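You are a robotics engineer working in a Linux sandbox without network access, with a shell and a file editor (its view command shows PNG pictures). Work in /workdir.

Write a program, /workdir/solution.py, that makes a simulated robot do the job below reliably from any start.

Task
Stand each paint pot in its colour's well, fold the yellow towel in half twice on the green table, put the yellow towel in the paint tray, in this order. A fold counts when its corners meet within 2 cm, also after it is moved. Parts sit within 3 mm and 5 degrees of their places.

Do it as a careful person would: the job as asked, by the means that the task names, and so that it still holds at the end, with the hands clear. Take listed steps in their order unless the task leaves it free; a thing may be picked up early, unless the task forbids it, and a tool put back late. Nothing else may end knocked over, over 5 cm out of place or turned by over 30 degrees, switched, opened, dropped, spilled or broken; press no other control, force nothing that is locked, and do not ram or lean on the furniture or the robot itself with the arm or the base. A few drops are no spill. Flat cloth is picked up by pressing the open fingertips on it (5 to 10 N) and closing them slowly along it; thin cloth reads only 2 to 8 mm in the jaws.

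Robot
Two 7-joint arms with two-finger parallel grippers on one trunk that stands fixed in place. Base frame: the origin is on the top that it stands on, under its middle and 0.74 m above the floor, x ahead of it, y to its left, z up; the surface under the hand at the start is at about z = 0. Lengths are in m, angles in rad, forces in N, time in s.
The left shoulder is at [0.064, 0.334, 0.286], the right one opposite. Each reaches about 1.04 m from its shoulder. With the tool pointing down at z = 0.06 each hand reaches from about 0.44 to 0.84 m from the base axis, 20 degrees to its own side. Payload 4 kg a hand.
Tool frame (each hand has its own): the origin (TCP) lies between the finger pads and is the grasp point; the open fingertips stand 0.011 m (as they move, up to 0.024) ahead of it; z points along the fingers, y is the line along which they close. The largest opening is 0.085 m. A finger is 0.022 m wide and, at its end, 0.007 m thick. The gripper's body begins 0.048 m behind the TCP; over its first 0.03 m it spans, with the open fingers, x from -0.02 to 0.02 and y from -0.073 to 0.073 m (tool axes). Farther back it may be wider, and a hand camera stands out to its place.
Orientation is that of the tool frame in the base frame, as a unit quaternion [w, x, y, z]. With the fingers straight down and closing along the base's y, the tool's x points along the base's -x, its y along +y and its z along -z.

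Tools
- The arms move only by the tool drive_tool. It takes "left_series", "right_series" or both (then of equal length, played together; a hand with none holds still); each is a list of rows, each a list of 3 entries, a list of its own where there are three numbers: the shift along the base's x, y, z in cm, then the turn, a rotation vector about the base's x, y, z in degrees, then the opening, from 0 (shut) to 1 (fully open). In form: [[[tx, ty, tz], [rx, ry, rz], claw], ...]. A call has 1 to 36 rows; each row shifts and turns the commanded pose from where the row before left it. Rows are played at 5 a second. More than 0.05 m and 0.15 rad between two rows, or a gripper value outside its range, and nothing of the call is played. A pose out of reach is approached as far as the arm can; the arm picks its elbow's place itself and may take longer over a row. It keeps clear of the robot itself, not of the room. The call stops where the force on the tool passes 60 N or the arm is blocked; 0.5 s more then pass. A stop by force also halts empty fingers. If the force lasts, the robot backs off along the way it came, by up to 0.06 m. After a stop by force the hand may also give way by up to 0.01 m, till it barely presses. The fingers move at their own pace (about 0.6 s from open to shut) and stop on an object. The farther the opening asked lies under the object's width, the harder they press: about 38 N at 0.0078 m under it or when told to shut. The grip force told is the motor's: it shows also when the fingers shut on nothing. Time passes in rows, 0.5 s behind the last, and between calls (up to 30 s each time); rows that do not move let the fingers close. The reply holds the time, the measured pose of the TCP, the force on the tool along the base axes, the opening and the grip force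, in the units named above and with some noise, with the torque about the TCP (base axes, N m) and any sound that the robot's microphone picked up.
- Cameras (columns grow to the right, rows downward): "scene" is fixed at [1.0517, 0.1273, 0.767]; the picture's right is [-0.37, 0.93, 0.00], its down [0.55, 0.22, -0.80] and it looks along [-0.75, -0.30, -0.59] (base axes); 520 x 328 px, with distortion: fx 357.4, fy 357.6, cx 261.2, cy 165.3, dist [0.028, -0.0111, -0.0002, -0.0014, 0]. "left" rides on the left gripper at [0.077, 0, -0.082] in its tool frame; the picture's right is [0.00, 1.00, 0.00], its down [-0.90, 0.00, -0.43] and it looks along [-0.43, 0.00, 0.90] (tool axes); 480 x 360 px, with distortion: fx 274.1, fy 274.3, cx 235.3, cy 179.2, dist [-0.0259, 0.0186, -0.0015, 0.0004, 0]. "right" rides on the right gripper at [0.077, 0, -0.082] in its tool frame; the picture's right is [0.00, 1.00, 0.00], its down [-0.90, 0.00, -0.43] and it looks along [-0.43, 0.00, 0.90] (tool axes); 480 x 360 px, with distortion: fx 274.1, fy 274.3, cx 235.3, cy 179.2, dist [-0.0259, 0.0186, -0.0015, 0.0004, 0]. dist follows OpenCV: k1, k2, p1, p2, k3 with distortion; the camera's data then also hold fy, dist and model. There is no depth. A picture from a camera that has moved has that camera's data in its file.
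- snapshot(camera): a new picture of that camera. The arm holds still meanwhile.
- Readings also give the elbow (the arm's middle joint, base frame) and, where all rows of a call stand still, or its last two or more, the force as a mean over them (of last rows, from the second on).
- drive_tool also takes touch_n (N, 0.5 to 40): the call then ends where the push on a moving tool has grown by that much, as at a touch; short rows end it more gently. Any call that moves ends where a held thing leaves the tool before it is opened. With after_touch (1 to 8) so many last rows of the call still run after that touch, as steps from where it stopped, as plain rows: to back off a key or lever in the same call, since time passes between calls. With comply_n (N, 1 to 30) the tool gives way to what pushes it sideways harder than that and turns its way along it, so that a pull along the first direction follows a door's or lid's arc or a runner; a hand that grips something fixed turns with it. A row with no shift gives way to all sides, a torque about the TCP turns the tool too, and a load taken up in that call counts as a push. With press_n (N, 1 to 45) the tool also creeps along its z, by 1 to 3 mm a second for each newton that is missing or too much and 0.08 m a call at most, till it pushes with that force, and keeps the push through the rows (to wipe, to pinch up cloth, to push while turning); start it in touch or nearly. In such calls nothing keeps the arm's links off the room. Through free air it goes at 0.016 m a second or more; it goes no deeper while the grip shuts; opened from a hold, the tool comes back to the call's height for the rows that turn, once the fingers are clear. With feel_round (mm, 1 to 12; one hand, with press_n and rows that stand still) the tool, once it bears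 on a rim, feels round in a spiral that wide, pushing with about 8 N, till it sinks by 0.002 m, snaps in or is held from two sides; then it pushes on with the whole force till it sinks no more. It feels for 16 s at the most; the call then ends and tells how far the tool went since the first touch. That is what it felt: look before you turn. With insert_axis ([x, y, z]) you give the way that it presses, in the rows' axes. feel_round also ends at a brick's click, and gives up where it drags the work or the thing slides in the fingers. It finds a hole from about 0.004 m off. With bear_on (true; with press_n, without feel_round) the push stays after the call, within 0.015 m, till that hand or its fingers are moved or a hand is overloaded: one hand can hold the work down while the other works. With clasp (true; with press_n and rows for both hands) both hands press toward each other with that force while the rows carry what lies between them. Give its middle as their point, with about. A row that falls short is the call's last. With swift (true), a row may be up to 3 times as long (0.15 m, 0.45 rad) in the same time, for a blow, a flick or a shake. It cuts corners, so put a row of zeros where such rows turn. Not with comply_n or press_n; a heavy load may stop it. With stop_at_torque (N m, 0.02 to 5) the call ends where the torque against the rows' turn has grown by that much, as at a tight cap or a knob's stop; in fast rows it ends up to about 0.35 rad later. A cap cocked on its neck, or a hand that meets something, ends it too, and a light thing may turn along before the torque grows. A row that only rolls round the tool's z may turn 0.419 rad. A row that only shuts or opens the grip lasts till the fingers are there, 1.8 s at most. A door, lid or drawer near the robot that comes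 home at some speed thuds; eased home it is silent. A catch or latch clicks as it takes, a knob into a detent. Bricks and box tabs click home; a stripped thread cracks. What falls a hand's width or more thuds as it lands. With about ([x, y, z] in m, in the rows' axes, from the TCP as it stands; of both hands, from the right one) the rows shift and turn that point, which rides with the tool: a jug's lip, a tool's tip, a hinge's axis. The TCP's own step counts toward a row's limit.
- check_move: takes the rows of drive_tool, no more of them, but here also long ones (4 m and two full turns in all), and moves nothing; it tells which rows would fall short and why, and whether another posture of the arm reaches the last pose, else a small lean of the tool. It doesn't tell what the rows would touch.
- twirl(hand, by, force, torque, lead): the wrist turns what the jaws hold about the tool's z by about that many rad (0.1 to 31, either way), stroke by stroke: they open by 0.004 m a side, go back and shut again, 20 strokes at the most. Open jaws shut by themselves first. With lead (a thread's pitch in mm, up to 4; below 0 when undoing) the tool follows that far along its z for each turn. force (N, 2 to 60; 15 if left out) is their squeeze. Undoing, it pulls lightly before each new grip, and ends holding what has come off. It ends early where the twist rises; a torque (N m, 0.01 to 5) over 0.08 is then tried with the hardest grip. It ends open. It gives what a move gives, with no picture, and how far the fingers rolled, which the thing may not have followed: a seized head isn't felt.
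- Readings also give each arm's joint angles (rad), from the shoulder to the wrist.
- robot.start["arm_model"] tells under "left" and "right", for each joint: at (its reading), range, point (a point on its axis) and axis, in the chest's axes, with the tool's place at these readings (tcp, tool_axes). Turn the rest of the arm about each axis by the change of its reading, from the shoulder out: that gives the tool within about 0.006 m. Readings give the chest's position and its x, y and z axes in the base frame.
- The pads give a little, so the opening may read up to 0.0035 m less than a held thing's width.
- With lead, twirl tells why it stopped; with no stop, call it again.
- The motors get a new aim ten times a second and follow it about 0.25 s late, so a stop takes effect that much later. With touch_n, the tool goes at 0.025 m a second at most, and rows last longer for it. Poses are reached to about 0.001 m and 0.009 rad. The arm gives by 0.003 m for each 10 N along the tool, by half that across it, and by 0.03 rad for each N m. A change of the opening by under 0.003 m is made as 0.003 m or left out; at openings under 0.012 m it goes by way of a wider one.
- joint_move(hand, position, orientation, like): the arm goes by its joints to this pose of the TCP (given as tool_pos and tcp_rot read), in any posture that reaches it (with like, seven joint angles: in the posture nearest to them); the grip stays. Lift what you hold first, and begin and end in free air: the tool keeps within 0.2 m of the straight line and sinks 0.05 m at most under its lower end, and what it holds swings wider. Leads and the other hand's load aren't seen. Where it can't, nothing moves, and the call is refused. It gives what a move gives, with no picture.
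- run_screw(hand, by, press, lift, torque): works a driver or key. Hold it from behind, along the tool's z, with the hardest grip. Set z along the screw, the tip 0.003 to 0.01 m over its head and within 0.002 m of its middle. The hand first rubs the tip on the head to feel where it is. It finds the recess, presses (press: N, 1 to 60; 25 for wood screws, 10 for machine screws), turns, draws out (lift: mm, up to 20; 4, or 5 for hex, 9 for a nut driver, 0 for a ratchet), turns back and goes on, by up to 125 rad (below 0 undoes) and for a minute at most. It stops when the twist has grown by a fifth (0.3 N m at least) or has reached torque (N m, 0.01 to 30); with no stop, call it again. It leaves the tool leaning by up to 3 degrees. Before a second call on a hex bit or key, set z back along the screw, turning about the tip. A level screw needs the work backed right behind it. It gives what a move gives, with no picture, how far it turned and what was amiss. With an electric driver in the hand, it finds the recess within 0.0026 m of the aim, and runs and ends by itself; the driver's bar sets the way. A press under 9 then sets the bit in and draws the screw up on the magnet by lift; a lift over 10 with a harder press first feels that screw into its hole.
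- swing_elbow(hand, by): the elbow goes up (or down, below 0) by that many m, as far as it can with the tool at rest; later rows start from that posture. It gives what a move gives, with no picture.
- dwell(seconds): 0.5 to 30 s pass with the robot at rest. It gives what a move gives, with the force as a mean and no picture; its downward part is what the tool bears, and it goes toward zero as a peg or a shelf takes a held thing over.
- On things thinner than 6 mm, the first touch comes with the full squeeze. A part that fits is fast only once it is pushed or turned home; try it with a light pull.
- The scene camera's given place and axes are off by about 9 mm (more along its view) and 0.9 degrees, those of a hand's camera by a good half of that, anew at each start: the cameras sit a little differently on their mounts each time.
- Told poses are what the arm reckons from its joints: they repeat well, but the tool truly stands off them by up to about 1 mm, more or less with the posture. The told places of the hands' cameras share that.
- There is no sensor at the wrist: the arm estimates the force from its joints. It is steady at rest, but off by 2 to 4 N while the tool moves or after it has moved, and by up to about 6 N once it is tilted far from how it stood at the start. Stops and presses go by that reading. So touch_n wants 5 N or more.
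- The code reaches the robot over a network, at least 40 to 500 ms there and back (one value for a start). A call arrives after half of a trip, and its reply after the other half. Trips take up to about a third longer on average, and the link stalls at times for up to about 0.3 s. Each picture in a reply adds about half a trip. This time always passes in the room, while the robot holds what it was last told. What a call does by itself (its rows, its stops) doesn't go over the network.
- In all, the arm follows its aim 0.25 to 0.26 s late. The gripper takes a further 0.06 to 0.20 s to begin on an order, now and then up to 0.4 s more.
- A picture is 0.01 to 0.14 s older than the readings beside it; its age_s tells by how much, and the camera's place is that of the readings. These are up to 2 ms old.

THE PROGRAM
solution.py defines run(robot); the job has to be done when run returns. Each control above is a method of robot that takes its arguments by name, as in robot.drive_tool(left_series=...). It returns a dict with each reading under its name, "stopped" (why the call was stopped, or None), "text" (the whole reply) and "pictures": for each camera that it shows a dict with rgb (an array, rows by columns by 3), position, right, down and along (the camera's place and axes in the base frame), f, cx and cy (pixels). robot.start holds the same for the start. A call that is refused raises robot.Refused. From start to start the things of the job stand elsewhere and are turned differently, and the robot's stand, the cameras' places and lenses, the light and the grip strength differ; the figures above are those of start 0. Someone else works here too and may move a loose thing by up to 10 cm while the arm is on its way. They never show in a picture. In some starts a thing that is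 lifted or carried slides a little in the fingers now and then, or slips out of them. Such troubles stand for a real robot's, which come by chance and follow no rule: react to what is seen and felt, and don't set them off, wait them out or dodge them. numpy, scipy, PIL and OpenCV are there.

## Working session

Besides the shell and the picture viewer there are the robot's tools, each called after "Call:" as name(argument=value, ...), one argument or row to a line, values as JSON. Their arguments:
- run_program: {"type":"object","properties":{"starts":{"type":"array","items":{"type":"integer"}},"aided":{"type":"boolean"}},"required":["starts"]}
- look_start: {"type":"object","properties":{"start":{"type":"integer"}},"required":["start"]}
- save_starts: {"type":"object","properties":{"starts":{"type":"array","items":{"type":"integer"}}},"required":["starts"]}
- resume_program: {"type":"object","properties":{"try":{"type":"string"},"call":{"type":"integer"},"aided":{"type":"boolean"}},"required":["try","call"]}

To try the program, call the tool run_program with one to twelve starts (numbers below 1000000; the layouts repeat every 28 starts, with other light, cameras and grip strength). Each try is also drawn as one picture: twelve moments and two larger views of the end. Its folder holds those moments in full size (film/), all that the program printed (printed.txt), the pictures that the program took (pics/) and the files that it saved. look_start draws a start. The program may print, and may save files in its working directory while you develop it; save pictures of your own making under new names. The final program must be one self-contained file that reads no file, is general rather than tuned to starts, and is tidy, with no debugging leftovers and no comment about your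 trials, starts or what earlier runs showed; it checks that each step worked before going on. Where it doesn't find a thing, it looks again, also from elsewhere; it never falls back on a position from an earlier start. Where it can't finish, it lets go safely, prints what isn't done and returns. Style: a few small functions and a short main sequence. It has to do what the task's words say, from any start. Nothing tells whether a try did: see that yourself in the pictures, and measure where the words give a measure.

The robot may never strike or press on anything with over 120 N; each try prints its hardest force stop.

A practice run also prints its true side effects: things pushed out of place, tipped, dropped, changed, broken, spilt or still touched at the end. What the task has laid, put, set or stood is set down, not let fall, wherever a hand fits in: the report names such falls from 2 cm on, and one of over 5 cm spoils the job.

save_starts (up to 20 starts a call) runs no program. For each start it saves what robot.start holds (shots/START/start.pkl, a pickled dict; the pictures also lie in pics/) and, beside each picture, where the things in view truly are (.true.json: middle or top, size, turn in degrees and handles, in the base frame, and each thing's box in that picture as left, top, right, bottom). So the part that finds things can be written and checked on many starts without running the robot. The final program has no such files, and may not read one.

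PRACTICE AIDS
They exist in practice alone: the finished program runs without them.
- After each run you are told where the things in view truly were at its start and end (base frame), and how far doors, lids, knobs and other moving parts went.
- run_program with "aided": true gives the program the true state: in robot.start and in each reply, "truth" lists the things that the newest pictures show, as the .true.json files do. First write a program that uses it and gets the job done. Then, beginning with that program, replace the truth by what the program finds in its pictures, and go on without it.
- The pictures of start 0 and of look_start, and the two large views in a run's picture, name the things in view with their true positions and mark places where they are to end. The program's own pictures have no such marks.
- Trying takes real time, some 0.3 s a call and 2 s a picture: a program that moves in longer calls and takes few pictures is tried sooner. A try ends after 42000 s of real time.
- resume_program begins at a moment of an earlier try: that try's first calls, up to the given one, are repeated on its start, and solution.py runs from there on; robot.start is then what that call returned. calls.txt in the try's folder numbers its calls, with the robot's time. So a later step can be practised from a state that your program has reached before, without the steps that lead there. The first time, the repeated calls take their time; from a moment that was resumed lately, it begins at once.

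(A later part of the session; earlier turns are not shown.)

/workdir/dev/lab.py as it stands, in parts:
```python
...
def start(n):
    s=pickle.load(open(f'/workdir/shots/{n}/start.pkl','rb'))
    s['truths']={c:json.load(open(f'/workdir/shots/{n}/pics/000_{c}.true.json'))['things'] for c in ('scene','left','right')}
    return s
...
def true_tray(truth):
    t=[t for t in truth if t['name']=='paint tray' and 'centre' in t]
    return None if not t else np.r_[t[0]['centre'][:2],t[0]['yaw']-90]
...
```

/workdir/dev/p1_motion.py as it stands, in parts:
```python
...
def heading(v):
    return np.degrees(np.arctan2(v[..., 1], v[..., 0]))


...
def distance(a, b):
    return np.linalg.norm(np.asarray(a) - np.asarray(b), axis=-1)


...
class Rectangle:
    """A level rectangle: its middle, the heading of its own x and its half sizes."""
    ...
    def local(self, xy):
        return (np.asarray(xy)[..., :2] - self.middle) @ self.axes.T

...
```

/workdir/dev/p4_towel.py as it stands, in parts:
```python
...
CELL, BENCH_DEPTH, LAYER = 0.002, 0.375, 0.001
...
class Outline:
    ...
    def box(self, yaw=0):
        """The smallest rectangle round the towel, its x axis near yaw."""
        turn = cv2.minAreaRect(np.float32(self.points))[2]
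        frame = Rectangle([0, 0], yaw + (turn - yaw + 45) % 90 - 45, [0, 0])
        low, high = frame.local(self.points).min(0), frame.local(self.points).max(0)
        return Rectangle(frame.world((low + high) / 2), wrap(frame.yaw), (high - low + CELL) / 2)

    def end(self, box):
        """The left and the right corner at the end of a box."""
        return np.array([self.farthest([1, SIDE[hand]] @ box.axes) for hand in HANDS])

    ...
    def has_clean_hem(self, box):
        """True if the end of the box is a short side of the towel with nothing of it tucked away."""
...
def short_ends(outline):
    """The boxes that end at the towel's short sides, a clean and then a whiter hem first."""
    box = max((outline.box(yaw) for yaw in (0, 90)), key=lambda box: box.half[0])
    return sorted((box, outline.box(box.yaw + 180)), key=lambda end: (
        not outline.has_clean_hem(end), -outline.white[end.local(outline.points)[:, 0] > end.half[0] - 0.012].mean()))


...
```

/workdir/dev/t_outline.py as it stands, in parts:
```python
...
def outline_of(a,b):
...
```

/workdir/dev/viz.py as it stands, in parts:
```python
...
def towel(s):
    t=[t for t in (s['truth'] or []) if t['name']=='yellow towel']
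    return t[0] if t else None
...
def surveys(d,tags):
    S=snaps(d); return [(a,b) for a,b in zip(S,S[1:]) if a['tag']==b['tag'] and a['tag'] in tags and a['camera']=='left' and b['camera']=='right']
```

```bash
cd /workdir; for f in devlog hooks_pots exp11 fakep fake lab viz t_outline; do echo "#### $f"; cat dev/$f.py; done
```

```text
#### devlog

# ---------------------------------------------------------------- DEV ONLY
import os, time, pickle, re, traceback
np.set_printoptions(precision=4,suppress=True,linewidth=200)
_T0=time.time()
try: START=int(re.search(r'start(\d+)',os.getcwd()).group(1))
except Exception: START=-1
def log(*a):
    with open('log.txt','a') as f: print(*a,file=f)
class Spy:
    """logs every call and keeps pictures with the truth"""
    def __init__(s,robot):
        s._r=robot; s.start=robot.start; s.Refused=robot.Refused; s.truth=robot.start.get('truth'); s.n=0; s.last=dict(robot.start); s.tag=''
    def __getattr__(s,name):
        def call(**kw):
            rep=getattr(s._r,name)(**kw); s.n+=1
            if rep.get('truth'): s.truth=rep['truth']
            s.last.update({k:v for k,v in rep.items() if k not in('pictures','truth')})
            if name=='snapshot':
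                p=rep['pictures'][kw['camera']]
                pickle.dump(dict(pic={k:v for k,v in p.items() if k!='rgb'},png=cv2.imencode('.png',p['rgb'][:,:,::-1])[1],truth=rep.get('truth'),reading={k:v for k,v in s.last.items() if k not in ('pictures','truth','arm_model')},camera=kw['camera'],tag=s.tag),open('s%03d_%s.pkl'%(s.n,kw['camera']),'wb'))
                log('[%d] snap'%s.n,kw['camera'],s.tag)
            elif name=='drive_tool':
                for h in HANDS:
                    if h+'_series' in kw:
                        log('[%d] t=%.1f r=%.0f'%(s.n,rep['clock'],time.time()-_T0),h[0].upper(),len(kw[h+'_series']),{k:v for k,v in kw.items() if 'series' not in k} or '',rep[h+'_tool_pos'],'F',rep[h+'_force'],'gap',rep[h+'_finger_gap'],'q',np.round(rep[h+'_joint angles'],1).tolist(),(rep['stopped'] or '')[:110],[str(v)[:120] for k,v in rep.items() if 'reach' in k or 'sound' in k or 'micro' in k] or '')
            return rep
        return call
    def thing(s,name):
        t=[t for t in s.truth if t['name']==name and 'centre' in t]
        return t[0] if t else None
    def show(s,label=''):
        t=s.thing('yellow towel')
        if t is None: log('TOWEL not in view'); return None
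        c=np.array(t['own_corners'])
        log('TOWEL',label,c.tolist(),'open',t['lies_open'],'top',t['top_z'],'sides',np.round([np.linalg.norm(c[i]-c[(i+1)%4]) for i in range(4)],3),'diag',np.round([np.linalg.norm(c[0]-c[2]),np.linalg.norm(c[1]-c[3])],3),{k:v for k,v in t.items() if k not in('name','own_corners','lies_open','top_z','box','corners')})
        return c
def true_world(arms,truth):
    tr=[t for t in truth if t['name']=='paint tray' and 'centre' in t][0]
    tray=Rectangle(tr['centre'][:2],tr['yaw']-90,[0.175,0.136])
    arms.table=Rectangle(tray.world([-0.135,-0.31]),tray.yaw,[0.34,0.59])
    for t in truth:
        if 'pot' in t['name']: arms.things[t['name']]=balls_along(t['centre'][:2]+[0.012],t['centre'][:2]+[0.033],2,0.02)
    return tray
#### hooks_pots

NAMES='black green teal blue purple pink red orange yellow'.split()
SPY=None
def tpot(k):
    t=SPY.thing(NAMES[k]+' paint pot') if SPY.truth else None
    return None if t is None else np.r_[t['centre'],t['tilt']]
def hook(owner,name,after=None,before=None):
    f=owner[name] if isinstance(owner,dict) else getattr(owner,name)
    def g(*a,**k):
        if before: before(*a,**k)
        r=f(*a,**k)
        if after: after(r,*a,**k)
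        return r
    owner.__setitem__(name,g) if isinstance(owner,dict) else setattr(owner,name,g)
def _cal(r,e):
    log('CAL tray',e.tray.place(),'table',e.arms.table.place(),'front',e.tray.local(e.arms.table.world([0.34,0])),'mounts',e.mounts['left'],e.mounts['right'],'\n',e.palette.round(2).tolist())
    pickle.dump(dict(mounts=e.mounts,palette=e.palette,tray=e.tray.place(),table=e.arms.table.place()),open('cal.pkl','wb'))
hook(Eyes,'calibrate',_cal)
hook(Eyes,'confirm',lambda r,e,k,p:log('CONFIRM',NAMES[k],r,e.pots[k].middle,e.pots[k].axis,'true',tpot(k)),lambda e,k,p:None)
hook(Eyes,'inspect',lambda r,e,k,xy:log('INSPECT',NAMES[k],xy,None if r is None else (r.middle,r.axis),'true',tpot(k)))
hook(Eyes,'search',None,lambda e,k,near=None:log('SEARCH',NAMES[k],near))
hook(Eyes,'note_pots',lambda r,e,p:log('NOTED',[(NAMES[k],None if tpot(k) is None else round(1000*distance(tpot(k)[:2],e.pots[k].middle[:2]),1)) for k in r]))
hook(Eyes,'follow_tray',lambda r,e,p:log('TRAY',r,e.tray.place()))
hook(Eyes,'check_seated',lambda r,e,ks,p:log('SEATED',list(ks),r,sorted(e.seated)))
hook(globals(),'plan_move',lambda r,a,e,k:log('PLAN',NAMES[k],r and (round(r.cost,1),r.hand,r.take.round(3),r.put.round(3),r.target.axis)))
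def _held(r,view,held,pose):
    log('HELD',held.middle,held.axis,'->',r.middle-held.middle,r.axis-held.axis); pickle.dump(dict(held=(held.middle,held.axis),pose=pose),open('held%03d.pkl'%SPY.n,'wb'))
hook(globals(),'measure_held',_held)
hook(globals(),'lower_pot',lambda r,a,h,goal,height:log('LOWER',r,goal,a.pose(h)-goal))
hook(globals(),'move_pot',lambda r,a,e,k:log('MOVED',NAMES[k],r,tpot(k),'t=%.0f'%a.reading['clock']))
_fit=fit_pot
def fit_pot(*a,**k):
    r=_fit(*a,**k)
    if len(a)>5: log('  seat score %.2f'%r[0],r[1].middle)
    return r
_fe=fit_edges
def fit_edges(model,guess,spread,reaches):
    r=_fe(model,guess,spread,reaches)
    if len(guess)==15 or (len(guess)==3): log('  edges',len(guess),r[0][:3],'share %.2f'%r[1],r[2])
    return r
#### exp11
DROPS={1:[2,6],9:[4],15:[1,7],5:[0,5],3:[8,3],24:[2]}.get(START,[])
_play=Arms.play
def play(self,paths,openings=None,**kw):
    h=list(paths)[0]
    if h in self.load and len(paths[h])>7 and self.now in DROPS:
        DROPS.remove(self.now); k=int(len(paths[h])*self.random.uniform(0.3,0.95)); _play(self,{h:paths[h][:k]})
        self.move(h,self.pose(h)+[0,0,0,0,35 if self.pose(h)[4]<=0 else -35,0]); self.grip({h:0.62}); self.grip({h:0.3}); log('TEST DROP',self.pose(h)); return 'the held thing left the tool'
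    return _play(self,paths,openings,**kw)
Arms.play=play
hook(globals(),'move_pot',None,lambda a,e,k:setattr(a,'now',k))
def run(robot):
    global SPY
    SPY=robot=Spy(robot); arms=Arms(robot); eyes=Eyes(arms)
    try:
        eyes.survey(); fill_wells(arms,eyes); print('done t=%.0f'%arms.reading['clock'])
    except GiveUp as e: log('GIVEUP',e); print(e)
#### fakep
"""kinematic stand-in with a crude renderer and pots that can be carried"""
import sys,pickle,json,numpy as np,os,importlib.util,cv2,time
from scipy.spatial.transform import Rotation as Rot
NAMES='black green teal blue purple pink red orange yellow'.split()
RGB=np.array([[60,62,68],[90,175,70],[50,190,200],[55,90,200],[150,70,185],[245,165,205],[215,60,60],[245,135,60],[240,210,45]],float)
class Fake:
    class Refused(Exception): pass
    def __init__(s,n,m,seed=0):
        s.m=m; s.start=pickle.load(open(f'/workdir/shots/{n}/start.pkl','rb')); s.truth0=json.load(open(f'/workdir/shots/{n}/pics/000_scene.true.json'))['things']
        s.r={k:v for k,v in s.start.items() if k not in('pictures','arm_model')}; s.rng=np.random.default_rng(seed+n)
        tr=[t for t in s.truth0 if t['name']=='paint tray' and 'centre' in t][0]; s.tray=m.Rectangle(tr['centre'][:2],tr['yaw']-90,m.TRAY_HALF); s.table=m.Rectangle(s.tray.world([-.135,-.31]),s.tray.yaw,m.TABLE_HALF)
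        s.pots={NAMES.index(t['name'].split()[0]):m.upright(t['centre'][:2]) for t in s.truth0 if 'pot' in t['name']}; s.held={}
        s.heap=np.array([t for t in s.truth0 if 'towel' in t['name']][0]['centre'])
        for k in range(9):
            if k not in s.pots: print('no truth for',k); s.pots[k]=m.upright(s.table.world([0.25,-0.5+0.05*k]))
        s.mount={c:np.r_[s.rng.normal(0,0.003,3),s.rng.normal(0,0.005,3)] for c in('left','right','scene')}; s.start['truth']=s.truth(); s.drop=DROP; s.pics=0
    def truth(s): return [t for t in s.truth0 if 'pot' not in t['name']]+[dict(name=NAMES[k]+' paint pot',centre=p.middle.round(4).tolist(),tilt=round(np.degrees(np.arccos(min(p.axis[2],1))))) for k,p in s.pots.items()]
    def pose(s,h):
        w,x,y,z=s.r[h+'_tcp_rot']; return np.r_[s.r[h+'_tool_pos'],s.m.tool_angles(Rot.from_quat([x,y,z,w]).as_matrix(),0)]
    def drive_tool(s,**kw):
        m=s.m; s.r['stopped']=None
        for h in ('left','right'):
            if h+'_series' not in kw: continue
            rows=kw[h+'_series']; assert 1<=len(rows)<=36; s.r['clock']+=len(rows)*0.2/len([k for k in kw if 'series' in k])
            p=np.array(s.r[h+'_tool_pos']);w,x,y,z=s.r[h+'_tcp_rot'];R=Rot.from_quat([x,y,z,w])
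            for i,(t,r,g) in enumerate(rows):
                assert np.linalg.norm(t)<=5 and np.linalg.norm(np.radians(r))<=0.15 and 0<=g<=1,(t,r,g)
                p=p+np.array(t)/100;R=Rot.from_rotvec(r,degrees=True)*R
                x,y,z,w=R.as_quat();s.r[h+'_tool_pos']=p.round(4).tolist();s.r[h+'_tcp_rot']=[w,x,y,z]; pose=s.pose(h)
                if h in s.held:
                    k,held=s.held[h]; s.pots[k]=m.held_at(held,pose); slip=len(rows)>6 and p[2]>0.1 and i>3 and s.rng.random()<s.drop
                    if slip:
                        a=m.raised(m.direction(s.rng.uniform(0,360)),0); s.pots[k]=m.Pot(m.raised(p[:2]+s.rng.normal(0,.02,2),0.017),a); del s.held[h]; s.r['stopped']='the held thing left the tool'; print('DROP',k,s.pots[k].middle,a); break
                    if g>0.42:
                        P=s.pots[k]; P.middle[2]-=P.hull()[:,2].min()-(0.005 if s.tray.depth(P.middle)>0 else 0); del s.held[h]
                elif g<0.38 and s.r[h+'_finger_gap']>0.034:
                    for k,P in s.pots.items():
                        if np.linalg.norm(P.rim(0.042,0,0)-p)<0.025: s.held[h]=(k,m.in_hand(P,pose)); s.held[h][1].middle[1]=0
                s.r[h+'_finger_gap']=0.032 if h in s.held else max(g*0.085,0.0024)
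            q=list(s.r[h+'_joint angles']);q[6]=np.radians(m.wrap(pose[3]-m.Arms.bearing(h,pose)-180))*(1 if h=='right' else -1);q[2]=0;s.r[h+'_joint angles']=q
            s.r[h+'_elbow']=m.posture(h,pose)[0].tolist()
        s.r['clock']+=0.7
        return dict(s.r,pictures={})
    def joint_move(s,hand,**kw): s.r[hand+'_joint angles']=list(s.r[hand+'_joint angles']); s.r[hand+'_joint angles'][2]=0; return dict(s.r)
    def snapshot(s,camera):
        m=s.m; d=dict(s.start['pictures'][camera]); s.pics+=1
        if camera!='scene':
            pose=s.pose(camera); A=m.tool_axes(pose); d.update(position=pose[:3]+A@[0.077,0,-0.082],right=A@[0,1,0],down=A@m.unit(np.array([-.9026,0,-.4305])),along=A@m.unit(np.array([-.4305,0,.9026])))
        pic=m.Picture(d,s.mount[camera]); im=np.zeros_like(d['rgb']); im[:]=(60,55,52)
        def poly(P,c):
            P=P[(P-pic.position)@pic.axes[2]>0.02]
            if len(P)>2: cv2.fillConvexPoly(im,cv2.convexHull(np.int32(pic.pixels(P)*16)),tuple(map(float,c)),cv2.LINE_AA,4)
        G=m.plan_grid(s.table,0.01)
        for i in range(0,68,17):
            for j in range(0,118,20): poly(m.raised(s.table.world(G[i:i+18,j:j+21].reshape(-1,2)),0),(100,140,126))
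        poly(np.vstack([m.raised(s.tray.corners(),z) for z in(0,0.026)]),(215,190,140)); ring=m.direction(np.arange(0,360,10))
        for k in range(9):
            poly(m.raised(s.tray.world(m.Rectangle(m.LABELS[k],0,m.LABEL_HALF).corners()),0.026),RGB[k]); poly(m.raised(s.tray.world(m.WELLS[k]+ring*m.WELL_RADIUS),0.026),(70,50,30))
        poly(np.vstack([m.raised(s.heap[:2]+0.085*ring,0),[[*s.heap[:2],0.08]]]),(200,180,85))
        for k,P in sorted(s.pots.items(),key=lambda a:-np.linalg.norm(a[1].middle-pic.position)):
            R=P.ring(36); parts=[(np.vstack([P.rim(z,0.015,R) for z in((0.021 if abs(P.middle[2]-.0285)<.001 else 0),0.037)]),RGB[k]*0.5+35),(np.vstack([P.rim(z,0.017,R) for z in(0.037,0.047)]),RGB[k]*0.6)]
            up=(pic.position-P.middle)@P.axis
            for Q,c in parts[::1 if up>0.0135 else -1]: poly(Q,c)
            if up>0.0235: poly(P.rim(0.047,0.017,R),RGB[k])
            if up<-0.0235: poly(P.rim(0,0.015,R),RGB[k]*0.4+20)
        d['rgb']=cv2.GaussianBlur(im,(0,0),0.6)
        return dict(stopped=None,pictures={camera:d},truth=s.truth())
    def dwell(s,seconds): return dict(s.r,pictures={})
DROP=float(os.environ.get('DROP',0))
if __name__=='__main__':
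    for n in sys.argv[1:]:
        d=f'/tmp/fake_start{n}'; os.system(f'rm -rf {d}; mkdir -p {d}'); os.chdir(d); t0=time.time()
        spec=importlib.util.spec_from_file_location('sol','/workdir/solution.py');mod=importlib.util.module_from_spec(spec);spec.loader.exec_module(mod)
        f=Fake(int(n)%28,mod); mod.run(f)
        print(n,'clock %.0f pics %d cpu %.0f'%(f.r['clock'],f.pics,time.time()-t0),'off',[round(1000*float(np.linalg.norm(f.tray.local(f.pots[k].middle)-mod.WELLS[k])),1) for k in range(9)],flush=True)
#### fake
"""kinematic stand-in for the robot: catches crashes and illegal rows before a real run"""
import sys,pickle,json,numpy as np,os,importlib.util
from scipy.spatial.transform import Rotation as Rot
class Fake:
    class Refused(Exception): pass
    def __init__(s,n,mod):
        s.m=mod; s.start=pickle.load(open(f'/workdir/shots/{n}/start.pkl','rb')); s.truth=json.load(open(f'/workdir/shots/{n}/pics/000_scene.true.json'))['things']
        s.start['truth']=s.truth; s.r={k:v for k,v in s.start.items() if k not in('pictures','arm_model')}; s.rows=0
    def drive_tool(s,**kw):
        for h in ('left','right'):
            if h+'_series' not in kw: continue
            rows=kw[h+'_series']; assert 1<=len(rows)<=36; s.r['clock']+=len(rows)*0.2/len([k for k in kw if 'series' in k])
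            p=np.array(s.r[h+'_tool_pos']);w,x,y,z=s.r[h+'_tcp_rot'];R=Rot.from_quat([x,y,z,w])
            for t,r,g in rows:
                assert np.linalg.norm(t)<=5 and np.linalg.norm(np.radians(r))<=0.15 and 0<=g<=1,(t,r,g)
                p=p+np.array(t)/100;R=Rot.from_rotvec(r,degrees=True)*R
            p[2]=max(p[2],0.024)
            x,y,z,w=R.as_quat();s.r[h+'_tool_pos']=p.round(4).tolist();s.r[h+'_tcp_rot']=[w,x,y,z];s.r[h+'_finger_gap']=max(g*0.085,0.0024)
            yaw,tilt,roll=Rot.from_matrix(R.as_matrix()*[-1,1,-1]).as_euler('ZYX',degrees=True);pose=np.r_[p,yaw,tilt,roll]
            q=list(s.r[h+'_joint angles']);q[6]=np.radians(s.m.wrap(yaw-s.m.Arms.bearing(h,pose)-180))*(1 if h=='right' else -1);s.r[h+'_joint angles']=q
            s.r[h+'_elbow']=s.m.posture(h,pose)[0].tolist()
        s.r['clock']+=0.7
        return dict(s.r,pictures={})
    def snapshot(s,camera): return dict(stopped=None,pictures=s.start['pictures'],truth=s.truth)
    def dwell(s,seconds): return dict(s.r,pictures={})
if __name__=='__main__':
    for n in sys.argv[1:]:
        d=f'/tmp/fake_start{n}'; os.system(f'rm -rf {d}; mkdir -p {d}'); os.chdir(d)
        spec=importlib.util.spec_from_file_location('sol','/workdir/solution.py');mod=importlib.util.module_from_spec(spec);spec.loader.exec_module(mod)
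        f=Fake(int(n)%28,mod); mod.run(f); print(n,'clock',f.r['clock'])
#### lab
import sys,glob,pickle,json,re
sys.path.insert(0,'/workdir/dev')
from viz import *
import numpy as np
np.set_printoptions(precision=4,suppress=True,linewidth=200)
def source(*parts):
    g={}
    exec(compile('\n'.join(open('/workdir/dev/'+p).read() for p in parts),'src','exec'),g); return g
def start(n):
    s=pickle.load(open(f'/workdir/shots/{n}/start.pkl','rb'))
    s['truths']={c:json.load(open(f'/workdir/shots/{n}/pics/000_{c}.true.json'))['things'] for c in ('scene','left','right')}
    return s
NAMES='yellow orange red pink purple blue teal green black'.split()
def true_tray(truth):
    t=[t for t in truth if t['name']=='paint tray' and 'centre' in t]
    return None if not t else np.r_[t[0]['centre'][:2],t[0]['yaw']-90]
def true_pots(truth): return {t['name'].split()[0]:t for t in truth if 'paint pot' in t['name']}
#### viz
import numpy as np, cv2, json, pickle
def load(path):
    p=json.load(open(path.replace('.png','.json'))); p={k:(np.array(v) if isinstance(v,list) else v) for k,v in p.items()}
    p['rgb']=cv2.imread(path)[:,:,::-1].copy(); return p
def proj(p,X):
    X=np.asarray(X,float).reshape(-1,3)
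    R=np.array([p['right'],p['down'],p['along']]); c=(X-p['position'])@R.T
    K=np.array([[p['f'],0,p['cx']],[0,p['fy'],p['cy']],[0,0,1]])
    return cv2.projectPoints(c,np.zeros(3),np.zeros(3),K,p['dist'])[0].reshape(-1,2)
def ray(p,uv):
    K=np.array([[p['f'],0,p['cx']],[0,p['fy'],p['cy']],[0,0,1]])
    n=cv2.undistortPoints(np.array(uv,float).reshape(-1,1,2),K,p['dist']).reshape(-1,2)
    return np.c_[n,np.ones(len(n))]@np.array([p['right'],p['down'],p['along']])
def tri(obs):
    A=np.zeros((3,3));b=np.zeros(3)
    for p,uv in obs:
        d=ray(p,uv)[0];d/=np.linalg.norm(d);M=np.eye(3)-np.outer(d,d);A+=M;b+=M@p['position']
    return np.linalg.solve(A,b)
def grid(ims,n):
    h=max(i.shape[0] for i in ims);w=max(i.shape[1] for i in ims)
    ims=[cv2.copyMakeBorder(i,0,h-i.shape[0],0,w-i.shape[1],0) for i in ims]
    while len(ims)%n: ims.append(np.zeros_like(ims[0]))
    return np.vstack([np.hstack(ims[i:i+n]) for i in range(0,len(ims),n)])
import glob,re
def snaps(d):
    out=[]
    for f in sorted(glob.glob(d+'/s[0-9]*.pkl')):
        s=pickle.load(open(f,'rb')); s['pic']['rgb']=cv2.imdecode(s['png'],1)[:,:,::-1].copy(); s['file']=f; out.append(s)
    return out
def towel(s):
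    t=[t for t in (s['truth'] or []) if t['name']=='yellow towel']
    return t[0] if t else None
def marked(s,zoom=None,size=(384,288),mark=True):
    im=s['pic']['rgb'][:,:,::-1].copy(); t=towel(s)
    o=np.zeros(2);k=1.0
    if zoom and t is not None:
        c=proj(s['pic'],t['centre'])[0]; d=np.linalg.norm(np.array(t['centre'])-s['pic']['position']); w=zoom*s['pic']['f']/d
        k=size[0]/w; o=c-np.array(size)/2/k
    else: k=size[0]/im.shape[1]
    im=cv2.warpAffine(im,np.array([[k,0,-o[0]*k],[0,k,-o[1]*k]]),size,flags=cv2.INTER_CUBIC)
    if t is not None and mark:
        for i,uv in enumerate(proj(s['pic'],t['own_corners'])):
            if np.abs(uv).max()<5000: cv2.putText(im,str(i),tuple(np.int32((uv-o)*k+[-4,4])),0,0.45,(0,0,255),1)
    cv2.putText(im,re.search(r'start(\d+)',s['file']).group(1)+' '+s['file'].split('/')[-1][1:4]+' '+s['tag'],(3,14),0,0.5,(255,255,255),1)
    return im
def ortho(pic,c,half=0.25,res=0.001,z=0.0):
    """top view, robot at the bottom (up=+x, left=+y)"""
    n=int(2*half/res); g=(np.arange(n)-n/2+0.5)*res
    X=np.stack([c[0]-g[:,None]+0*g[None],c[1]-g[None]+0*g[:,None],np.full((n,n),z)],-1)
    uv=proj(pic,X).reshape(n,n,2).astype(np.float32)
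    return cv2.remap(pic['rgb'][:,:,::-1],uv[...,0],uv[...,1],cv2.INTER_CUBIC)
def omark(s,half=0.25,res=0.0013,c=None):
    t=towel(s); c=np.array(t['centre'][:2] if c is None else c); im=ortho(s['pic'],c,half,res).copy(); n=im.shape[0]
    for i,q in enumerate(t['own_corners']):
        p=(int(n/2-(q[1]-c[1])/res),int(n/2-(q[0]-c[0])/res)); cv2.circle(im,p,2,(0,0,255),-1); cv2.putText(im,str(i),(p[0]+3,p[1]-3),0,0.45,(0,0,255),1)
    cv2.putText(im,re.search(r'start(\d+)',s['file']).group(1)+' '+s['file'].split('/')[-1][1:4]+' '+s['tag'],(3,14),0,0.5,(255,255,255),1)
    return im
def pair_ortho(a,b,c=None,half=0.27,res=0.0017):
    """stitched top view of a two-camera survey"""
    mid=(np.array(a['reading']['left_tool_pos'])+np.array(a['reading']['right_tool_pos']))/2
    c=np.array([0.33,mid[1]]) if c is None else c
    A,B=ortho(a['pic'],c,half,res),ortho(b['pic'],c,half,res); n=A.shape[0]
    im=np.hstack([A[:,:n//2],B[:,n//2:]]).copy(); t=towel(b) or towel(a)
    if t:
        for i,q in enumerate(t['own_corners']):
            p=(int(n/2-(q[1]-c[1])/res),int(n/2-(q[0]-c[0])/res)); cv2.circle(im,p,2,(0,0,255),-1); cv2.putText(im,str(i),(p[0]+3,p[1]-3),0,0.45,(0,0,255),1)
    cv2.putText(im,re.search(r'start(\d+)',a['file']).group(1)+' '+a['file'].split('/')[-1][1:4]+' '+a['tag'],(3,14),0,0.5,(255,255,255),1)
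    return im
def surveys(d,tags):
    S=snaps(d); return [(a,b) for a,b in zip(S,S[1:]) if a['tag']==b['tag'] and a['tag'] in tags and a['camera']=='left' and b['camera']=='right']
#### t_outline
from t_bundle import *
g=source('p1_motion.py','p2_vision.py','p3_pots.py','p4_towel.py'); globals().update(g)
def outline_of(a,b):
    tr=true_tray(a['truth']); tr=true_tray(b['truth']) if tr is None else tr
    if tr is None: tr=TR
    tray=Rectangle(tr[:2],tr[2],TRAY_HALF); edge=Rectangle(tray.world([.205,0]),tr[2],[0,0])
    v=edge.local((np.array(a['reading']['left_tool_pos'])+a['reading']['right_tool_pos'])/2)[1]; G=Bench.grid(None,v); out=[]
    for s in (a,b):
        p=picture(s,np.zeros(6)); p.hide([np.vstack([raised(tray.corners(),z) for z in(0,.052)])]); out.append(towel_in(p,raised(edge.world(G),.002)))
    l,r=out; M=np.where(l[2]&((G[...,1]>v)|~r[2]),l,r)
    return Outline(G,*M[:2]),edge,M
if __name__=='__main__':
    ims=[]
    for d in sorted(glob.glob('runs/015_start*')):
        n=int(d.split('start')[1]); TR=true_tray(start(n%28)['truths']['scene'])
        for a,b in surveys(d,('hung','placed','fold1','turned','fold2')):
            o,edge,M=outline_of(a,b); t=towel(b) or towel(a); c=edge.local(np.array(t['own_corners']))
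            ends=short_ends(o); box=o.box()
            fill=lambda p:np.sum(distance(o.points,p)<.02)*CELL**2/(np.pi*.02**2)
            print(n,a['tag'],'share %.2f'%o.share,(2*box.half).round(3),[(int(e.yaw),bool(o.has_clean_hem(e)),round(distance(*o.end(e)),3).item(),[(round(fill(p),2).item(),int(np.argmin(distance(c,p))),int(1000*distance(c,p).min())) for p in o.end(e)]) for e in ends] if o.share>.7 else (o.is_folded(1),o.is_folded(2)))
            ims.append(np.uint8(np.stack([M[1]*255,M[0]*255,M[0]*255],-1)+(M[2]&~M[0])[...,None]*60)[::-2,::-2].copy())
    cv2.imwrite('viz/a.png',grid(ims,10))
```

```bash
cd /workdir; cat dev/common.py; cat dev/exp10.py; ls; ls runs 2>/dev/null | tail -30
```

```text
SIDE={'left':1,'right':-1}
class Slip(Exception): pass
def snap(robot,c,tag=''):
    robot.tag=tag
    return robot.snapshot(camera=c)['pictures'][c]
def project(p,X):
    c=(X-p['position'])@np.array([p['right'],p['down'],p['along']]).T; n=c[...,:2]/np.maximum(c[...,2:],1e-3); r=(n**2).sum(-1,keepdims=True)
    return n*(1+p['dist'][0]*r+p['dist'][1]*r*r)*[p['f'],p['fy']]+[p['cx'],p['cy']]
def outline(pic,arms,tray):
    g=np.mgrid[-0.34:0.34:0.002,-0.59:0.59:0.002].transpose(1,2,0); xy=arms.table.world(g)
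    uv=project(pic,np.concatenate([xy,np.full(xy.shape[:2]+(1,),0.004)],-1)).astype(np.float32)
    im=np.log(cv2.remap(pic['rgb'],uv[...,0],uv[...,1],cv2.INTER_LINEAR).astype(float)+8); seen=(uv[...,0]>0)&(uv[...,0]<479)&(uv[...,1]>0)&(uv[...,1]<300)
    rg=im[...,0]-im[...,1]; gb=im[...,1]-im[...,2]; green=seen&(rg<-0.12); r0,b0=np.median(rg[green]),np.median(gb[green])
    ok=seen&(tray.depth(xy)<-0.012)&(rg-r0>0.2); yellow=ndimage.binary_opening(ok&(gb-b0>0.3),iterations=1)
    m=ok&ndimage.binary_dilation(yellow,iterations=8)&(yellow|(im[...,0]>np.median(im[...,0][green])))
    lab,n=ndimage.label(m)
    if n==0: raise GiveUp('no towel')
    m=ndimage.binary_fill_holes(lab==1+np.argmax(np.bincount(lab.ravel())[1:]))
    return xy[m]
def settle(robot,arms,hands=HANDS):
    for h in hands:
        plan=posture(h,arms.pose(h))[0]; el=np.array(arms.reading[h+'_elbow'])
        if distance(plan,el)>0.07:
            try: arms.reading.update(robot.swing_elbow(hand=h,by=float(max(plan[2]-el[2],0.01)))); log('swing',h,el,plan,arms.reading[h+'_elbow'],arms.reading['clock'],robot.last['text'][:150])
            except robot.Refused as e: log('swing refused',h,el,plan,str(e)[:200])
def view_pose(arms,hand,xy,height,yaws=range(0,360,15)):
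    best=None
    for tilt in (12,0,-10):
      for yaw in yaws:
        R=tool_axes(pose_at([0,0],0,yaw,tilt)); cam=R@[0.077,0,-0.082]; look=R@np.array([-np.sin(np.radians(16)),0,np.cos(np.radians(16))])
        c=np.r_[xy,0]-look*height/-look[2]
        pose=np.r_[c-cam,yaw,tilt,0]
        r=arms.room(hand,pose)[0]
        cost=abs(arms.unwound(hand,pose)[3]-arms.pose(hand)[3])/90+(12-tilt)/6
        if r>0.004 and (best is None or cost<best[0]): best=(cost,pose)
    return None if best is None else best[1]
def look(robot,arms,hand,xy,height,tag,yaws=(0,180,15,-15,165,195)):
    p=view_pose(arms,hand,xy,height,np.array(yaws)+arms.table.yaw)
    if p is None: p=view_pose(arms,hand,xy,height)
    if p is not None: log('look',arms.travel(hand,p,opening=1.0))
    pic=snap(robot,hand,tag); c=robot.show(tag)
    if c is None or c[:,2].min()<-0.5: raise GiveUp('lost')
    return c,pic
def tip_pose(xy,z,y,t,opening=0):
    return with_tips_at(pose_at(xy,z+0.011*abs(np.sin(np.radians(t))),y,t),opening)
def grasp_poses(arms,hand,xy,yaw,opening,free=0,other=False,tilts=(0,-10,10,-17,17,-24,24,-31,-38),camera=None):
    out=[]
    for dy in np.arange(-free,free+1,10):
        for y in (yaw+dy,yaw+dy+180):
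            for t in tilts:
                pose=tip_pose(xy,0.001,y,t,opening)
                ps=[at_height(pose,z) for z in (pose[2],0.07,0.125)]
                r=arms.room(hand,np.array(ps),opening,other=other).min()
                cost=abs(t)+abs(dy)*0.4+abs(wrap(y-arms.bearing(hand,pose)-180))*0.08
                if camera is not None and direction(y)@camera>0.1: cost+=30
                if r>0.004: out.append((cost,pose))
    return sorted(out,key=lambda a:a[0])
def pinch(robot,arms,hand,pose,opening,press=7,above=0.012):
    for attempt in range(3):
        stop=arms.travel(hand,at_height(pose,pose[2]+above),opening=opening,lowest=0.11); log('pinch',hand,pose,'op',opening,stop)
        if stop: raise Slip('no way')
        arms.move(hand,at_height(pose,pose[2]-0.016),step=0.01,touch_n=6)
        n=int(round(opening/0.11)); ops=np.r_[[opening]*4,np.linspace(opening,0,n+1)[1:],0]
        p=arms.pose(hand); path=np.array([p]*len(ops)); path[:,:3]-=(finger_length(ops)-finger_length(opening))[:,None]*tool_axes(p)[:,2]
        arms.play({hand:path},{hand:ops},press_n=press); g=arms.gap(hand); log('GAP',hand,round(opening,2),g); snap(robot,hand,'pinched')
        if g>0.0013: return g
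        opening=min(opening+0.12,1); arms.grip({hand:opening}); arms.move(hand,at_height(arms.pose(hand),0.05))
    raise Slip('empty')
def release(arms,hands,mode,opening=0.45,sweep=(0,0)):
    if mode=='press':
        for h in hands:
            p=arms.pose(h); arms.move(h,at_height(p,0.012),step=0.008,touch_n=6)
            ops=np.r_[0,0,0,np.linspace(0,opening,6)[1:]]; p=arms.pose(h); path=np.array([p]*len(ops)); path[:,:3]-=(finger_length(ops)-TIP)[:,None]*tool_axes(p)[:,2]
            arms.play({h:path},{h:ops},press_n=5)
    else: arms.grip({h:opening for h in hands})
    d=np.r_[sweep,0,0,0,0]
    arms.play(arms.straight({h:[arms.pose(h)+d+[0,0,0.002,0,0,0],at_height(arms.pose(h)+d,0.13)] for h in hands},0.03))
def both(arms,stops,step=0.04,**kw):
    paths=arms.straight(stops,step); r=arms.pair_room(paths)
    if r<0:
        for h,p in paths.items(): k=int(np.argmin(arms.room(h,p,other=paths.get(other_hand(h))))); log('TIGHT',h,k,len(p),p[k].round(2),np.round([np.broadcast_to(g,len(p))[k] for g in arms.gaps],3))
    if r<-0.02: raise Slip('tight')
    stop=arms.play(paths,**kw)
    if stop and ('touch_n' not in kw or 'held' in stop): raise Slip(stop)
    return stop
def clear_pots(robot,arms,tray,edge):
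    h='right'; P={n:b[0,:2] for n,b in arms.things.items()}
    for name in [n for n,p in P.items() if edge.local(p)[0]>-0.345 and abs(edge.local(p)[1])<0.29]:
        xy=P[name]; spots=[edge.world([u,v]) for v in(-0.36,-0.41) for u in(-0.05,-0.11,-0.17,-0.23,-0.29)]
        spot=max(spots,key=lambda s:min(0.075,min(distance(s,p) for p in P.values()))+min(0,arms.room(h,pose_at(s,0.05,180),ignore=list(P))[0]))
        for k in range(2):
            G=[pose_at(xy,0.05,y,t) for t in(0,-10,-20,-30) for y in range(0,360,15)]; r=arms.room(h,np.array(G),0.62,ignore=[name])
            g=G[np.argmax(np.minimum(r,0.006)-[abs(g[4])*1e-5+abs(g[3]-180)*1e-6 for g in G])]
            arms.travel(h,at_height(g,0.085),opening=0.62,lowest=0.1); snap(robot,'scene'); t=robot.thing(name)
            if t is None or distance(t['centre'][:2],xy)<0.005: break
            xy=np.array(t['centre'][:2])
        arms.move(h,g,step=0.02); arms.grip({h:0.3}); del arms.things[name]; P[name]=spot
        arms.travel(h,pose_at(spot,0.0505,180,g[4]),lowest=0.12); arms.grip({h:0.6}); arms.move(h,at_height(arms.pose(h),0.11))
    arms.things={}
def run(robot):
    try: run1(Spy(robot))
    except GiveUp as e: log('GIVEUP',e); print(e)
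    except Slip as e: log('SLIP',e); print(e)

ORDER=[1,9,15,27,24,3,5,10,14,22,25,8]
V=ORDER.index(START%28) if START%28 in ORDER else 0
def run1(robot):
    arms=Arms(robot); tray=true_world(arms,robot.truth)
    B=tray.middle[1]>0.45; edge=Rectangle(tray.world([0.205,-0.47 if B else -0.39]),tray.yaw,[0,0]); one='left' if tray.middle[1]>0.25 else 'right'
    clear_pots(robot,arms,tray,edge)
    see=lambda tag:survey(robot,arms,edge,tray,tag)
    def far_pair(c): return dict(zip(HANDS,sorted(np.argsort(c[:,0]-c[:,2])[2:],key=lambda k:-c[k,1])))
    def inset(pts,d,by=0.027):
        p=pts[np.argmax(pts@d)]; return np.r_[p+by*unit(pts[distance(pts,p)<0.05].mean(0)-p),0]
    def flat(q): return np.r_[np.hypot(q[0],q[2]) if q[0]>0 else q[0],q[1]]
    def diagonal(pts,s):
        strokes={}
        for h in HANDS:
            corner=np.array([-SIDE[h]*s*0.125,SIDE[h]*0.178]); strokes[h]=[inset(pts,unit(corner)),np.r_[corner+[-0.165,0],0]]
        slide(robot,arms,edge,strokes)
    def hang(pts):
        P={h:inset(pts,[-0.7,SIDE[h]*0.7]) for h in HANDS}; half=min(distance(*P.values())/2+0.008,0.182)
        slide(robot,arms,edge,{h:[P[h],[-0.024,SIDE[h]*half,0],[-0.29,SIDE[h]*half,0]] for h in HANDS})
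    def clean(c,pts):
        f=far_pair(c); d=distance(*[flat(c[k]) for k in f.values()]); e=[distance(c[k,:2],pts[np.argmax(pts@[0.7,SIDE[h]*0.7])]) for h,k in f.items()]
        log('CLEAN',d,e); return sum(f.values())%4==1 and max(e)<0.035,d
    def to_edge(c,over):
        f=far_pair(c); strokes={}
        for h,k in f.items():
            along=unit((c[f[other_hand(h)]]-c[k])[:2]); inward=left_of(along)*-SIDE[h]; p=flat(c[k])+0.025*along+0.075*inward
            strokes[h]=[np.r_[p,0],[over-0.05,SIDE[h]*0.176,0],[over-0.075,SIDE[h]*0.176,0]]
        slide(robot,arms,edge,strokes)
    over,lean=[0.024,0.032][V%2],[25,36][V//2%2]
    c,pts=see('heap'); diagonal(pts,1); c,pts=see('diagonal')
    for k in range(2):
        hang(pts); c,pts=see('hung')
        if clean(c,pts)[0]:
            to_edge(c,over); c,pts=see('placed'); ok,d=clean(c,pts)
            if ok and d>0.385: break
        if k==0: diagonal(pts,-1); c,pts=see('diagonal')
    else: raise GiveUp('not flat')
    def errors(c): return [(c[3-k]-c[k]).round(3).tolist() for k in (0,1)]
    def fold(length,depth,targets,splay=0):
        vs={h:edge.local(arms.tips(h))[1] for h in depth}; span=length-np.mean(list(depth.values()))
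        def go(*way,step=0.04): return both(arms,{h:[spot(arms,edge,h,u,vs[h],z,l,-splay) for u,z,l in way] for h in depth},step)
        go((0.0,0.05,lean/2),(-0.03,span*0.7,0),(0.0,span+0.01,0),(0.035,span,0)); snap(robot,'scene','hang'); robot.show('hang')
        if length<0.35: go((0.035,span-0.06,0),(-0.12,0.1,0),(-0.28,0.03,0),(-0.15,0.125,0),(-0.1,0.08,0))
        else: go((0.035,span-0.06,0),(-0.12,0.26,0),(-0.245,0.19,0),(-0.19,0.165,0),(-0.11,0.09,0))
        for h in depth: snap(robot,h,'folding')
        c=robot.show('folding'); c=np.c_[edge.local(c),c[:,2]]; T=targets(c); log('TARGETS',T,depth)
        both(arms,{h:[spot(arms,edge,h,T[h][0]-depth[h]-0.003,T[h][1],0.008+0.011*np.sin(np.radians(splay)),0,-splay)] for h in depth},0.02)
        for h in depth: snap(robot,h,'fold held')
        robot.show('fold held'); arms.grip({h:0.8 for h in depth}); both(arms,{h:[at_height(arms.pose(h),0.12)] for h in depth})
    f=far_pair(c); depth=scoop(robot,arms,edge,{h:(c[k,1]-SIDE[h]*0.015,flat(c[k])[0]) for h,k in f.items()},lean)
    fold(0.3,depth,lambda c:{h:flat(c[3-k])-[0,SIDE[h]*0.015] for h,k in f.items()})
    c,pts=see('fold1'); log('FOLD1',over,lean,errors(c))
    ends={h:(flat(c[k])+flat(c[3-k]))/2 for h,k in f.items()}; along=unit(ends['left']-ends['right']); mid=(ends['left']+ends['right'])/2+0.075*left_of(along)
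    v0=0.0 if B else 0.105; done=False
    for hands in ([HANDS,[one]] if V%3 else [[one]]):
        for s in (1,-1):
            turn=wrap(90+s*90-heading(along)); T=np.linspace(0,1,7); goal=np.array([over-0.2,v0])
            strokes={h:[np.r_[mid+(goal-mid)*t**2+SIDE[h]*0.11*(len(hands)-1)*direction(heading(along)+turn*t),turn*t] for t in T] for h in hands}
            if not done and press_poses(arms,edge,strokes,0.003) is not None:
                slide(robot,arms,edge,strokes,0.5 if len(hands)==2 else 1.0); done=True; log('TURN',hands,s); front=f['right' if s==1 else 'left']; side=-s*-1
    if not done: raise GiveUp('no turn')
    c,pts=see('turned'); log('TURNED',errors(c)); S=(flat(c[front])+flat(c[3-front]))/2; side=np.sign(S[1]-pts[:,1].mean()); two=V//4==1
    at={h:(S[1]-side*0.075+SIDE[h]*0.058,S[0]) for h in HANDS} if two else {one:(S[1]-side*0.075,S[0])}
    depth=scoop(robot,arms,edge,at,lean,0.002,splay=12*two); rear=f['left']+f['right']-front
    fold(0.4,depth,lambda c:{h:(flat(c[rear])+flat(c[3-rear]))/2+[0,at[h][0]-S[1]] for h in at},12*two)
    def spread(c): return round(max(distance(a,b) for a in c for b in c),4)
    c,pts=see('fold2'); log('FOLD2',two,spread(c),(c-c.mean(0)).round(3).tolist()); S=np.mean([flat(q) for q in c],0); mid=S+[-0.09,-side*0.075]
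    slide(robot,arms,edge,{one:[np.r_[mid,0],np.r_[over+0.002-0.09,mid[1],0]]},0.8); c,pts=see('slid'); log('SLID',spread(c)); S=np.mean([flat(q) for q in c],0)
    arms.rest(other_hand(one)); v=S[1]-side*[0.075,0.045][V%2]; scoop(robot,arms,edge,{one:(v,S[0])},lean,0.004)
    both(arms,{one:[spot(arms,edge,one,u,v,z,l) for u,z,l in((0,0.05,lean/2),(-0.04,0.17,0),(-0.08,0.27,0))]}); snap(robot,'scene','carry'); robot.show('carry')
    vt=edge.local(tray.world([0,0.025]))[1]+(v-S[1]+side*0.075)
    both(arms,{one:[spot(arms,edge,one,u,vv,z) for u,vv,z in((-0.08,vt,0.27),(-0.07,vt,0.2),(-0.12,vt,0.165),(-0.25,vt,0.05),(-0.285,vt,0.016))]},0.035)
    snap(robot,one,'tray held'); arms.grip({one:0.8}); both(arms,{one:[at_height(arms.pose(one),0.2)]}); snap(robot,one,'tray'); snap(robot,'scene','tray'); c=robot.show('tray'); log('TRAY',spread(c),(c-c.mean(0)).round(3).tolist())
dev
pics
runs
shots
solution.py
start0
viz
014_start25
014_start27
014_start3
014_start5
014_start8
014_start9
015_start1
015_start10
015_start14
015_start15
015_start22
015_start24
015_start25
015_start27
015_start3
015_start5
015_start8
015_start9
016_start1
016_start12
016_start14
016_start15
016_start18
016_start19
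016_start24
016_start3
016_start5
016_start6
016_start8
016_start9
```

```bash
cd /workdir; cat > dev/t_hem.py <<'E'
import t_outline as T
from t_outline import *
for d in sorted(glob.glob('runs/015_start*')):
    n=int(d.split('start')[1]); T.TR=true_tray(start(n%28)['truths']['scene'])
    for a,b in surveys(d,('hung','placed')):
        o,edge,M=outline_of(a,b); t=towel(b) or towel(a); c=edge.local(np.array(t['own_corners']))
        if o.share<.8: continue
        out=[]
        for e in short_ends(o):
            corners=o.end(e); L=Rectangle(corners.mean(0), heading(corners[0] - corners[1]) - 90, [0, 0]).local(o.points); hem=L[:,0]
            ks=[int(np.argmin(distance(c,p))) for p in corners]
            sec=[(L[:,1]>a0)&(L[:,1]<a0+.1) for a0 in(-.15,-.05,.05)]
            out.append((ks,bool(o.has_clean_hem(e)),'w27',[round(float(o.white[(hem>-.027)&s].mean()),2) for s in sec],'w7',[round(float(o.white[(hem>-.007)&s].mean()),2) if ((hem>-.007)&s).any() else None for s in sec],'fill %.2f'%((hem>-.027).sum()*CELL**2/.027/.295),'true %.3f'%distance(*c[ks])))
        print(n,a['tag'],'%.2f'%o.share,(2*o.box().half).round(3)); [print('     ',*x) for x in out]
E
python3 dev/t_hem.py 2>&1 | grep -v Warn | head -80
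```

```text
1 hung 0.96 [0.314 0.393]
      [0, 3] True w27 [0.36, 0.4, 0.4] w7 [0.97, 1.0, 1.0] fill 1.09 true 0.291
      [2, 1] True w27 [0.0, 0.0, 0.0] w7 [0.0, 0.0, 0.0] fill 1.25 true 0.292
1 placed 0.95 [0.299 0.399]
      [2, 1] True w27 [0.0, 0.0, 0.0] w7 [0.0, 0.0, 0.0] fill 1.21 true 0.291
      [0, 3] False w27 [0.4, 0.39, 0.41] w7 [1.0, 1.0, 1.0] fill 1.02 true 0.285
10 hung 1.01 [0.306 0.408]
      [0, 3] True w27 [0.37, 0.39, 0.41] w7 [0.97, 1.0, 1.0] fill 1.16 true 0.294
      [2, 1] True w27 [0.0, 0.0, 0.0] w7 [0.0, 0.0, 0.01] fill 1.02 true 0.291
10 placed 0.96 [0.293 0.41 ]
      [0, 3] True w27 [0.37, 0.4, 0.45] w7 [0.96, 1.0, 1.0] fill 1.10 true 0.290
      [2, 1] True w27 [0.0, 0.0, 0.0] w7 [0.0, 0.0, 0.0] fill 1.09 true 0.289
14 hung 0.88 [0.311 0.375]
      [0, 3] False w27 [0.44, 0.47, 0.52] w7 [1.0, 1.0, 1.0] fill 0.83 true 0.273
      [2, 1] False w27 [0.33, 0.29, 0.31] w7 [0.0, 0.0, 0.0] fill 1.16 true 0.292
14 placed 0.89 [0.299 0.379]
      [0, 3] False w27 [0.44, 0.43, 0.48] w7 [1.0, 1.0, 1.0] fill 0.93 true 0.283
      [2, 1] False w27 [0.27, 0.28, 0.3] w7 [0.0, 0.0, 0.0] fill 1.15 true 0.290
15 hung 0.92 [0.309 0.394]
      [0, 3] True w27 [0.39, 0.4, 0.42] w7 [1.0, 1.0, 1.0] fill 1.10 true 0.295
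      [2, 1] True w27 [0.0, 0.0, 0.06] w7 [0.0, None, 0.0] fill 0.69 true 0.282
15 placed 0.89 [0.289 0.388]
      [0, 3] False w27 [0.41, 0.43, 0.48] w7 [1.0, 1.0, 1.0] fill 0.98 true 0.288
      [2, 1] False w27 [0.16, 0.18, 0.18] w7 [0.0, 0.0, 0.0] fill 0.99 true 0.277
15 hung 0.97 [0.302 0.39 ]
      [0, 3] True w27 [0.35, 0.38, 0.41] w7 [0.85, 0.97, 1.0] fill 1.17 true 0.293
      [2, 1] False w27 [0.17, 0.18, 0.22] w7 [0.0, 0.0, 0.0] fill 1.07 true 0.296
15 placed 0.95 [0.305 0.387]
      [0, 3] True w27 [0.38, 0.39, 0.42] w7 [1.0, 1.0, 1.0] fill 1.10 true 0.292
      [2, 1] False w27 [0.24, 0.25, 0.26] w7 [0.0, 0.0, 0.0] fill 1.13 true 0.296
22 hung 1.00 [0.299 0.404]
      [0, 3] True w27 [0.37, 0.38, 0.39] w7 [0.96, 1.0, 1.0] fill 1.15 true 0.294
      [2, 1] True w27 [0.0, 0.0, 0.01] w7 [0.01, 0.0, 0.02] fill 1.05 true 0.293
22 placed 0.95 [0.284 0.408]
      [0, 3] False w27 [0.39, 0.38, 0.41] w7 [1.0, 1.0, 1.0] fill 1.05 true 0.291
      [2, 1] False w27 [0.0, 0.0, 0.0] w7 [0.0, 0.0, 0.0] fill 1.09 true 0.289
24 hung 0.94 [0.31  0.403]
      [0, 3] False w27 [0.5, 0.42, 0.41] w7 [1.0, 1.0, 1.0] fill 0.81 true 0.194
      [2, 1] False w27 [0.0, 0.02, 0.19] w7 [0.0, 0.0, 0.01] fill 1.27 true 0.293
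24 placed 0.91 [0.298 0.407]
      [2, 1] True w27 [0.0, 0.0, 0.0] w7 [0.0, 0.0, 0.0] fill 1.22 true 0.293
      [0, 3] False w27 [0.49, 0.43, 0.4] w7 [1.0, 1.0, 1.0] fill 0.77 true 0.192
25 hung 0.94 [0.302 0.393]
      [2, 1] True w27 [0.0, 0.03, 0.23] w7 [0.0, 0.0, 0.05] fill 1.19 true 0.293
      [0, 3] False w27 [0.44, 0.47, 0.52] w7 [1.0, 1.0, 1.0] fill 0.90 true 0.279
25 placed 0.95 [0.294 0.404]
      [0, 3] True w27 [0.42, 0.43, 0.47] w7 [1.0, 1.0, 1.0] fill 1.02 true 0.292
      [2, 1] True w27 [0.0, 0.0, 0.0] w7 [0.0, 0.0, 0.0] fill 1.08 true 0.292
3 placed 0.89 [0.276 0.394]
      [0, 3] False w27 [0.24, 0.34, 0.44] w7 [0.47, 0.8, 1.0] fill 1.20 true 0.263
      [2, 1] False w27 [0.0, 0.0, 0.0] w7 [0.0, 0.0, 0.0] fill 1.08 true 0.274
3 hung 1.00 [0.305 0.396]
      [2, 1] True w27 [0.0, 0.0, 0.0] w7 [0.0, 0.0, 0.0] fill 1.11 true 0.293
      [0, 3] False w27 [0.26, 0.32, 0.37] w7 [0.51, 0.68, 0.92] fill 1.39 true 0.280
3 placed 0.94 [0.288 0.397]
      [2, 1] True w27 [0.0, 0.0, 0.0] w7 [0.0, 0.0, 0.0] fill 1.14 true 0.292
      [0, 3] False w27 [0.26, 0.33, 0.43] w7 [0.53, 0.75, 0.99] fill 1.27 true 0.273
5 hung 0.84 [0.316 0.37 ]
      [0, 3] True w27 [0.35, 0.35, 0.38] w7 [0.9, 0.88, 0.99] fill 1.21 true 0.294
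      [2, 1] False w27 [0.26, 0.24, 0.19] w7 [0.0, 0.0, 0.0] fill 1.10 true 0.296
5 placed 0.91 [0.302 0.38 ]
      [0, 3] False w27 [0.41, 0.4, 0.44] w7 [1.0, 1.0, 1.0] fill 0.98 true 0.287
      [2, 1] False w27 [0.22, 0.24, 0.25] w7 [0.0, 0.0, 0.0] fill 1.10 true 0.293
5 hung 0.95 [0.305 0.382]
      [0, 3] True w27 [0.39, 0.4, 0.42] w7 [1.0, 1.0, 1.0] fill 1.09 true 0.291
      [2, 1] False w27 [0.18, 0.18, 0.23] w7 [0.0, 0.0, 0.03] fill 1.07 true 0.295
5 placed 0.93 [0.305 0.379]
      [0, 3] True w27 [0.41, 0.43, 0.44] w7 [1.0, 1.0, 1.0] fill 1.01 true 0.289
      [2, 1] False w27 [0.22, 0.23, 0.26] w7 [0.0, 0.0, 0.02] fill 1.12 true 0.296
8 hung 0.88 [0.313 0.39 ]
      [0, 3] True w27 [0.4, 0.39, 0.41] w7 [1.0, 1.0, 1.0] fill 1.07 true 0.295
      [2, 1] False w27 [0.0, 0.07, 0.32] w7 [0.0, 0.0, 0.27] fill 0.81 true 0.287
8 placed 0.81 [0.276 0.391]
      [0, 3] False w27 [0.39, 0.43, 0.53] w7 [1.0, 1.0, 1.0] fill 0.93 true 0.284
      [2, 1] False w27 [0.04, 0.12, 0.31] w7 [0.17, 0.0, 0.1] fill 0.78 true 0.270
9 hung 0.84 [0.321 0.372]
      [0, 3] True w27 [0.38, 0.4, 0.4] w7 [1.0, 1.0, 1.0] fill 1.12 true 0.295
      [2, 1] False w27 [0.2, 0.16, 0.14] w7 [0.0, 0.0, 0.0] fill 1.00 true 0.295
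9 placed 0.88 [0.3   0.386]
      [0, 3] False w27 [0.39, 0.43, 0.42] w7 [1.0, 1.0, 1.0] fill 0.92 true 0.271
```

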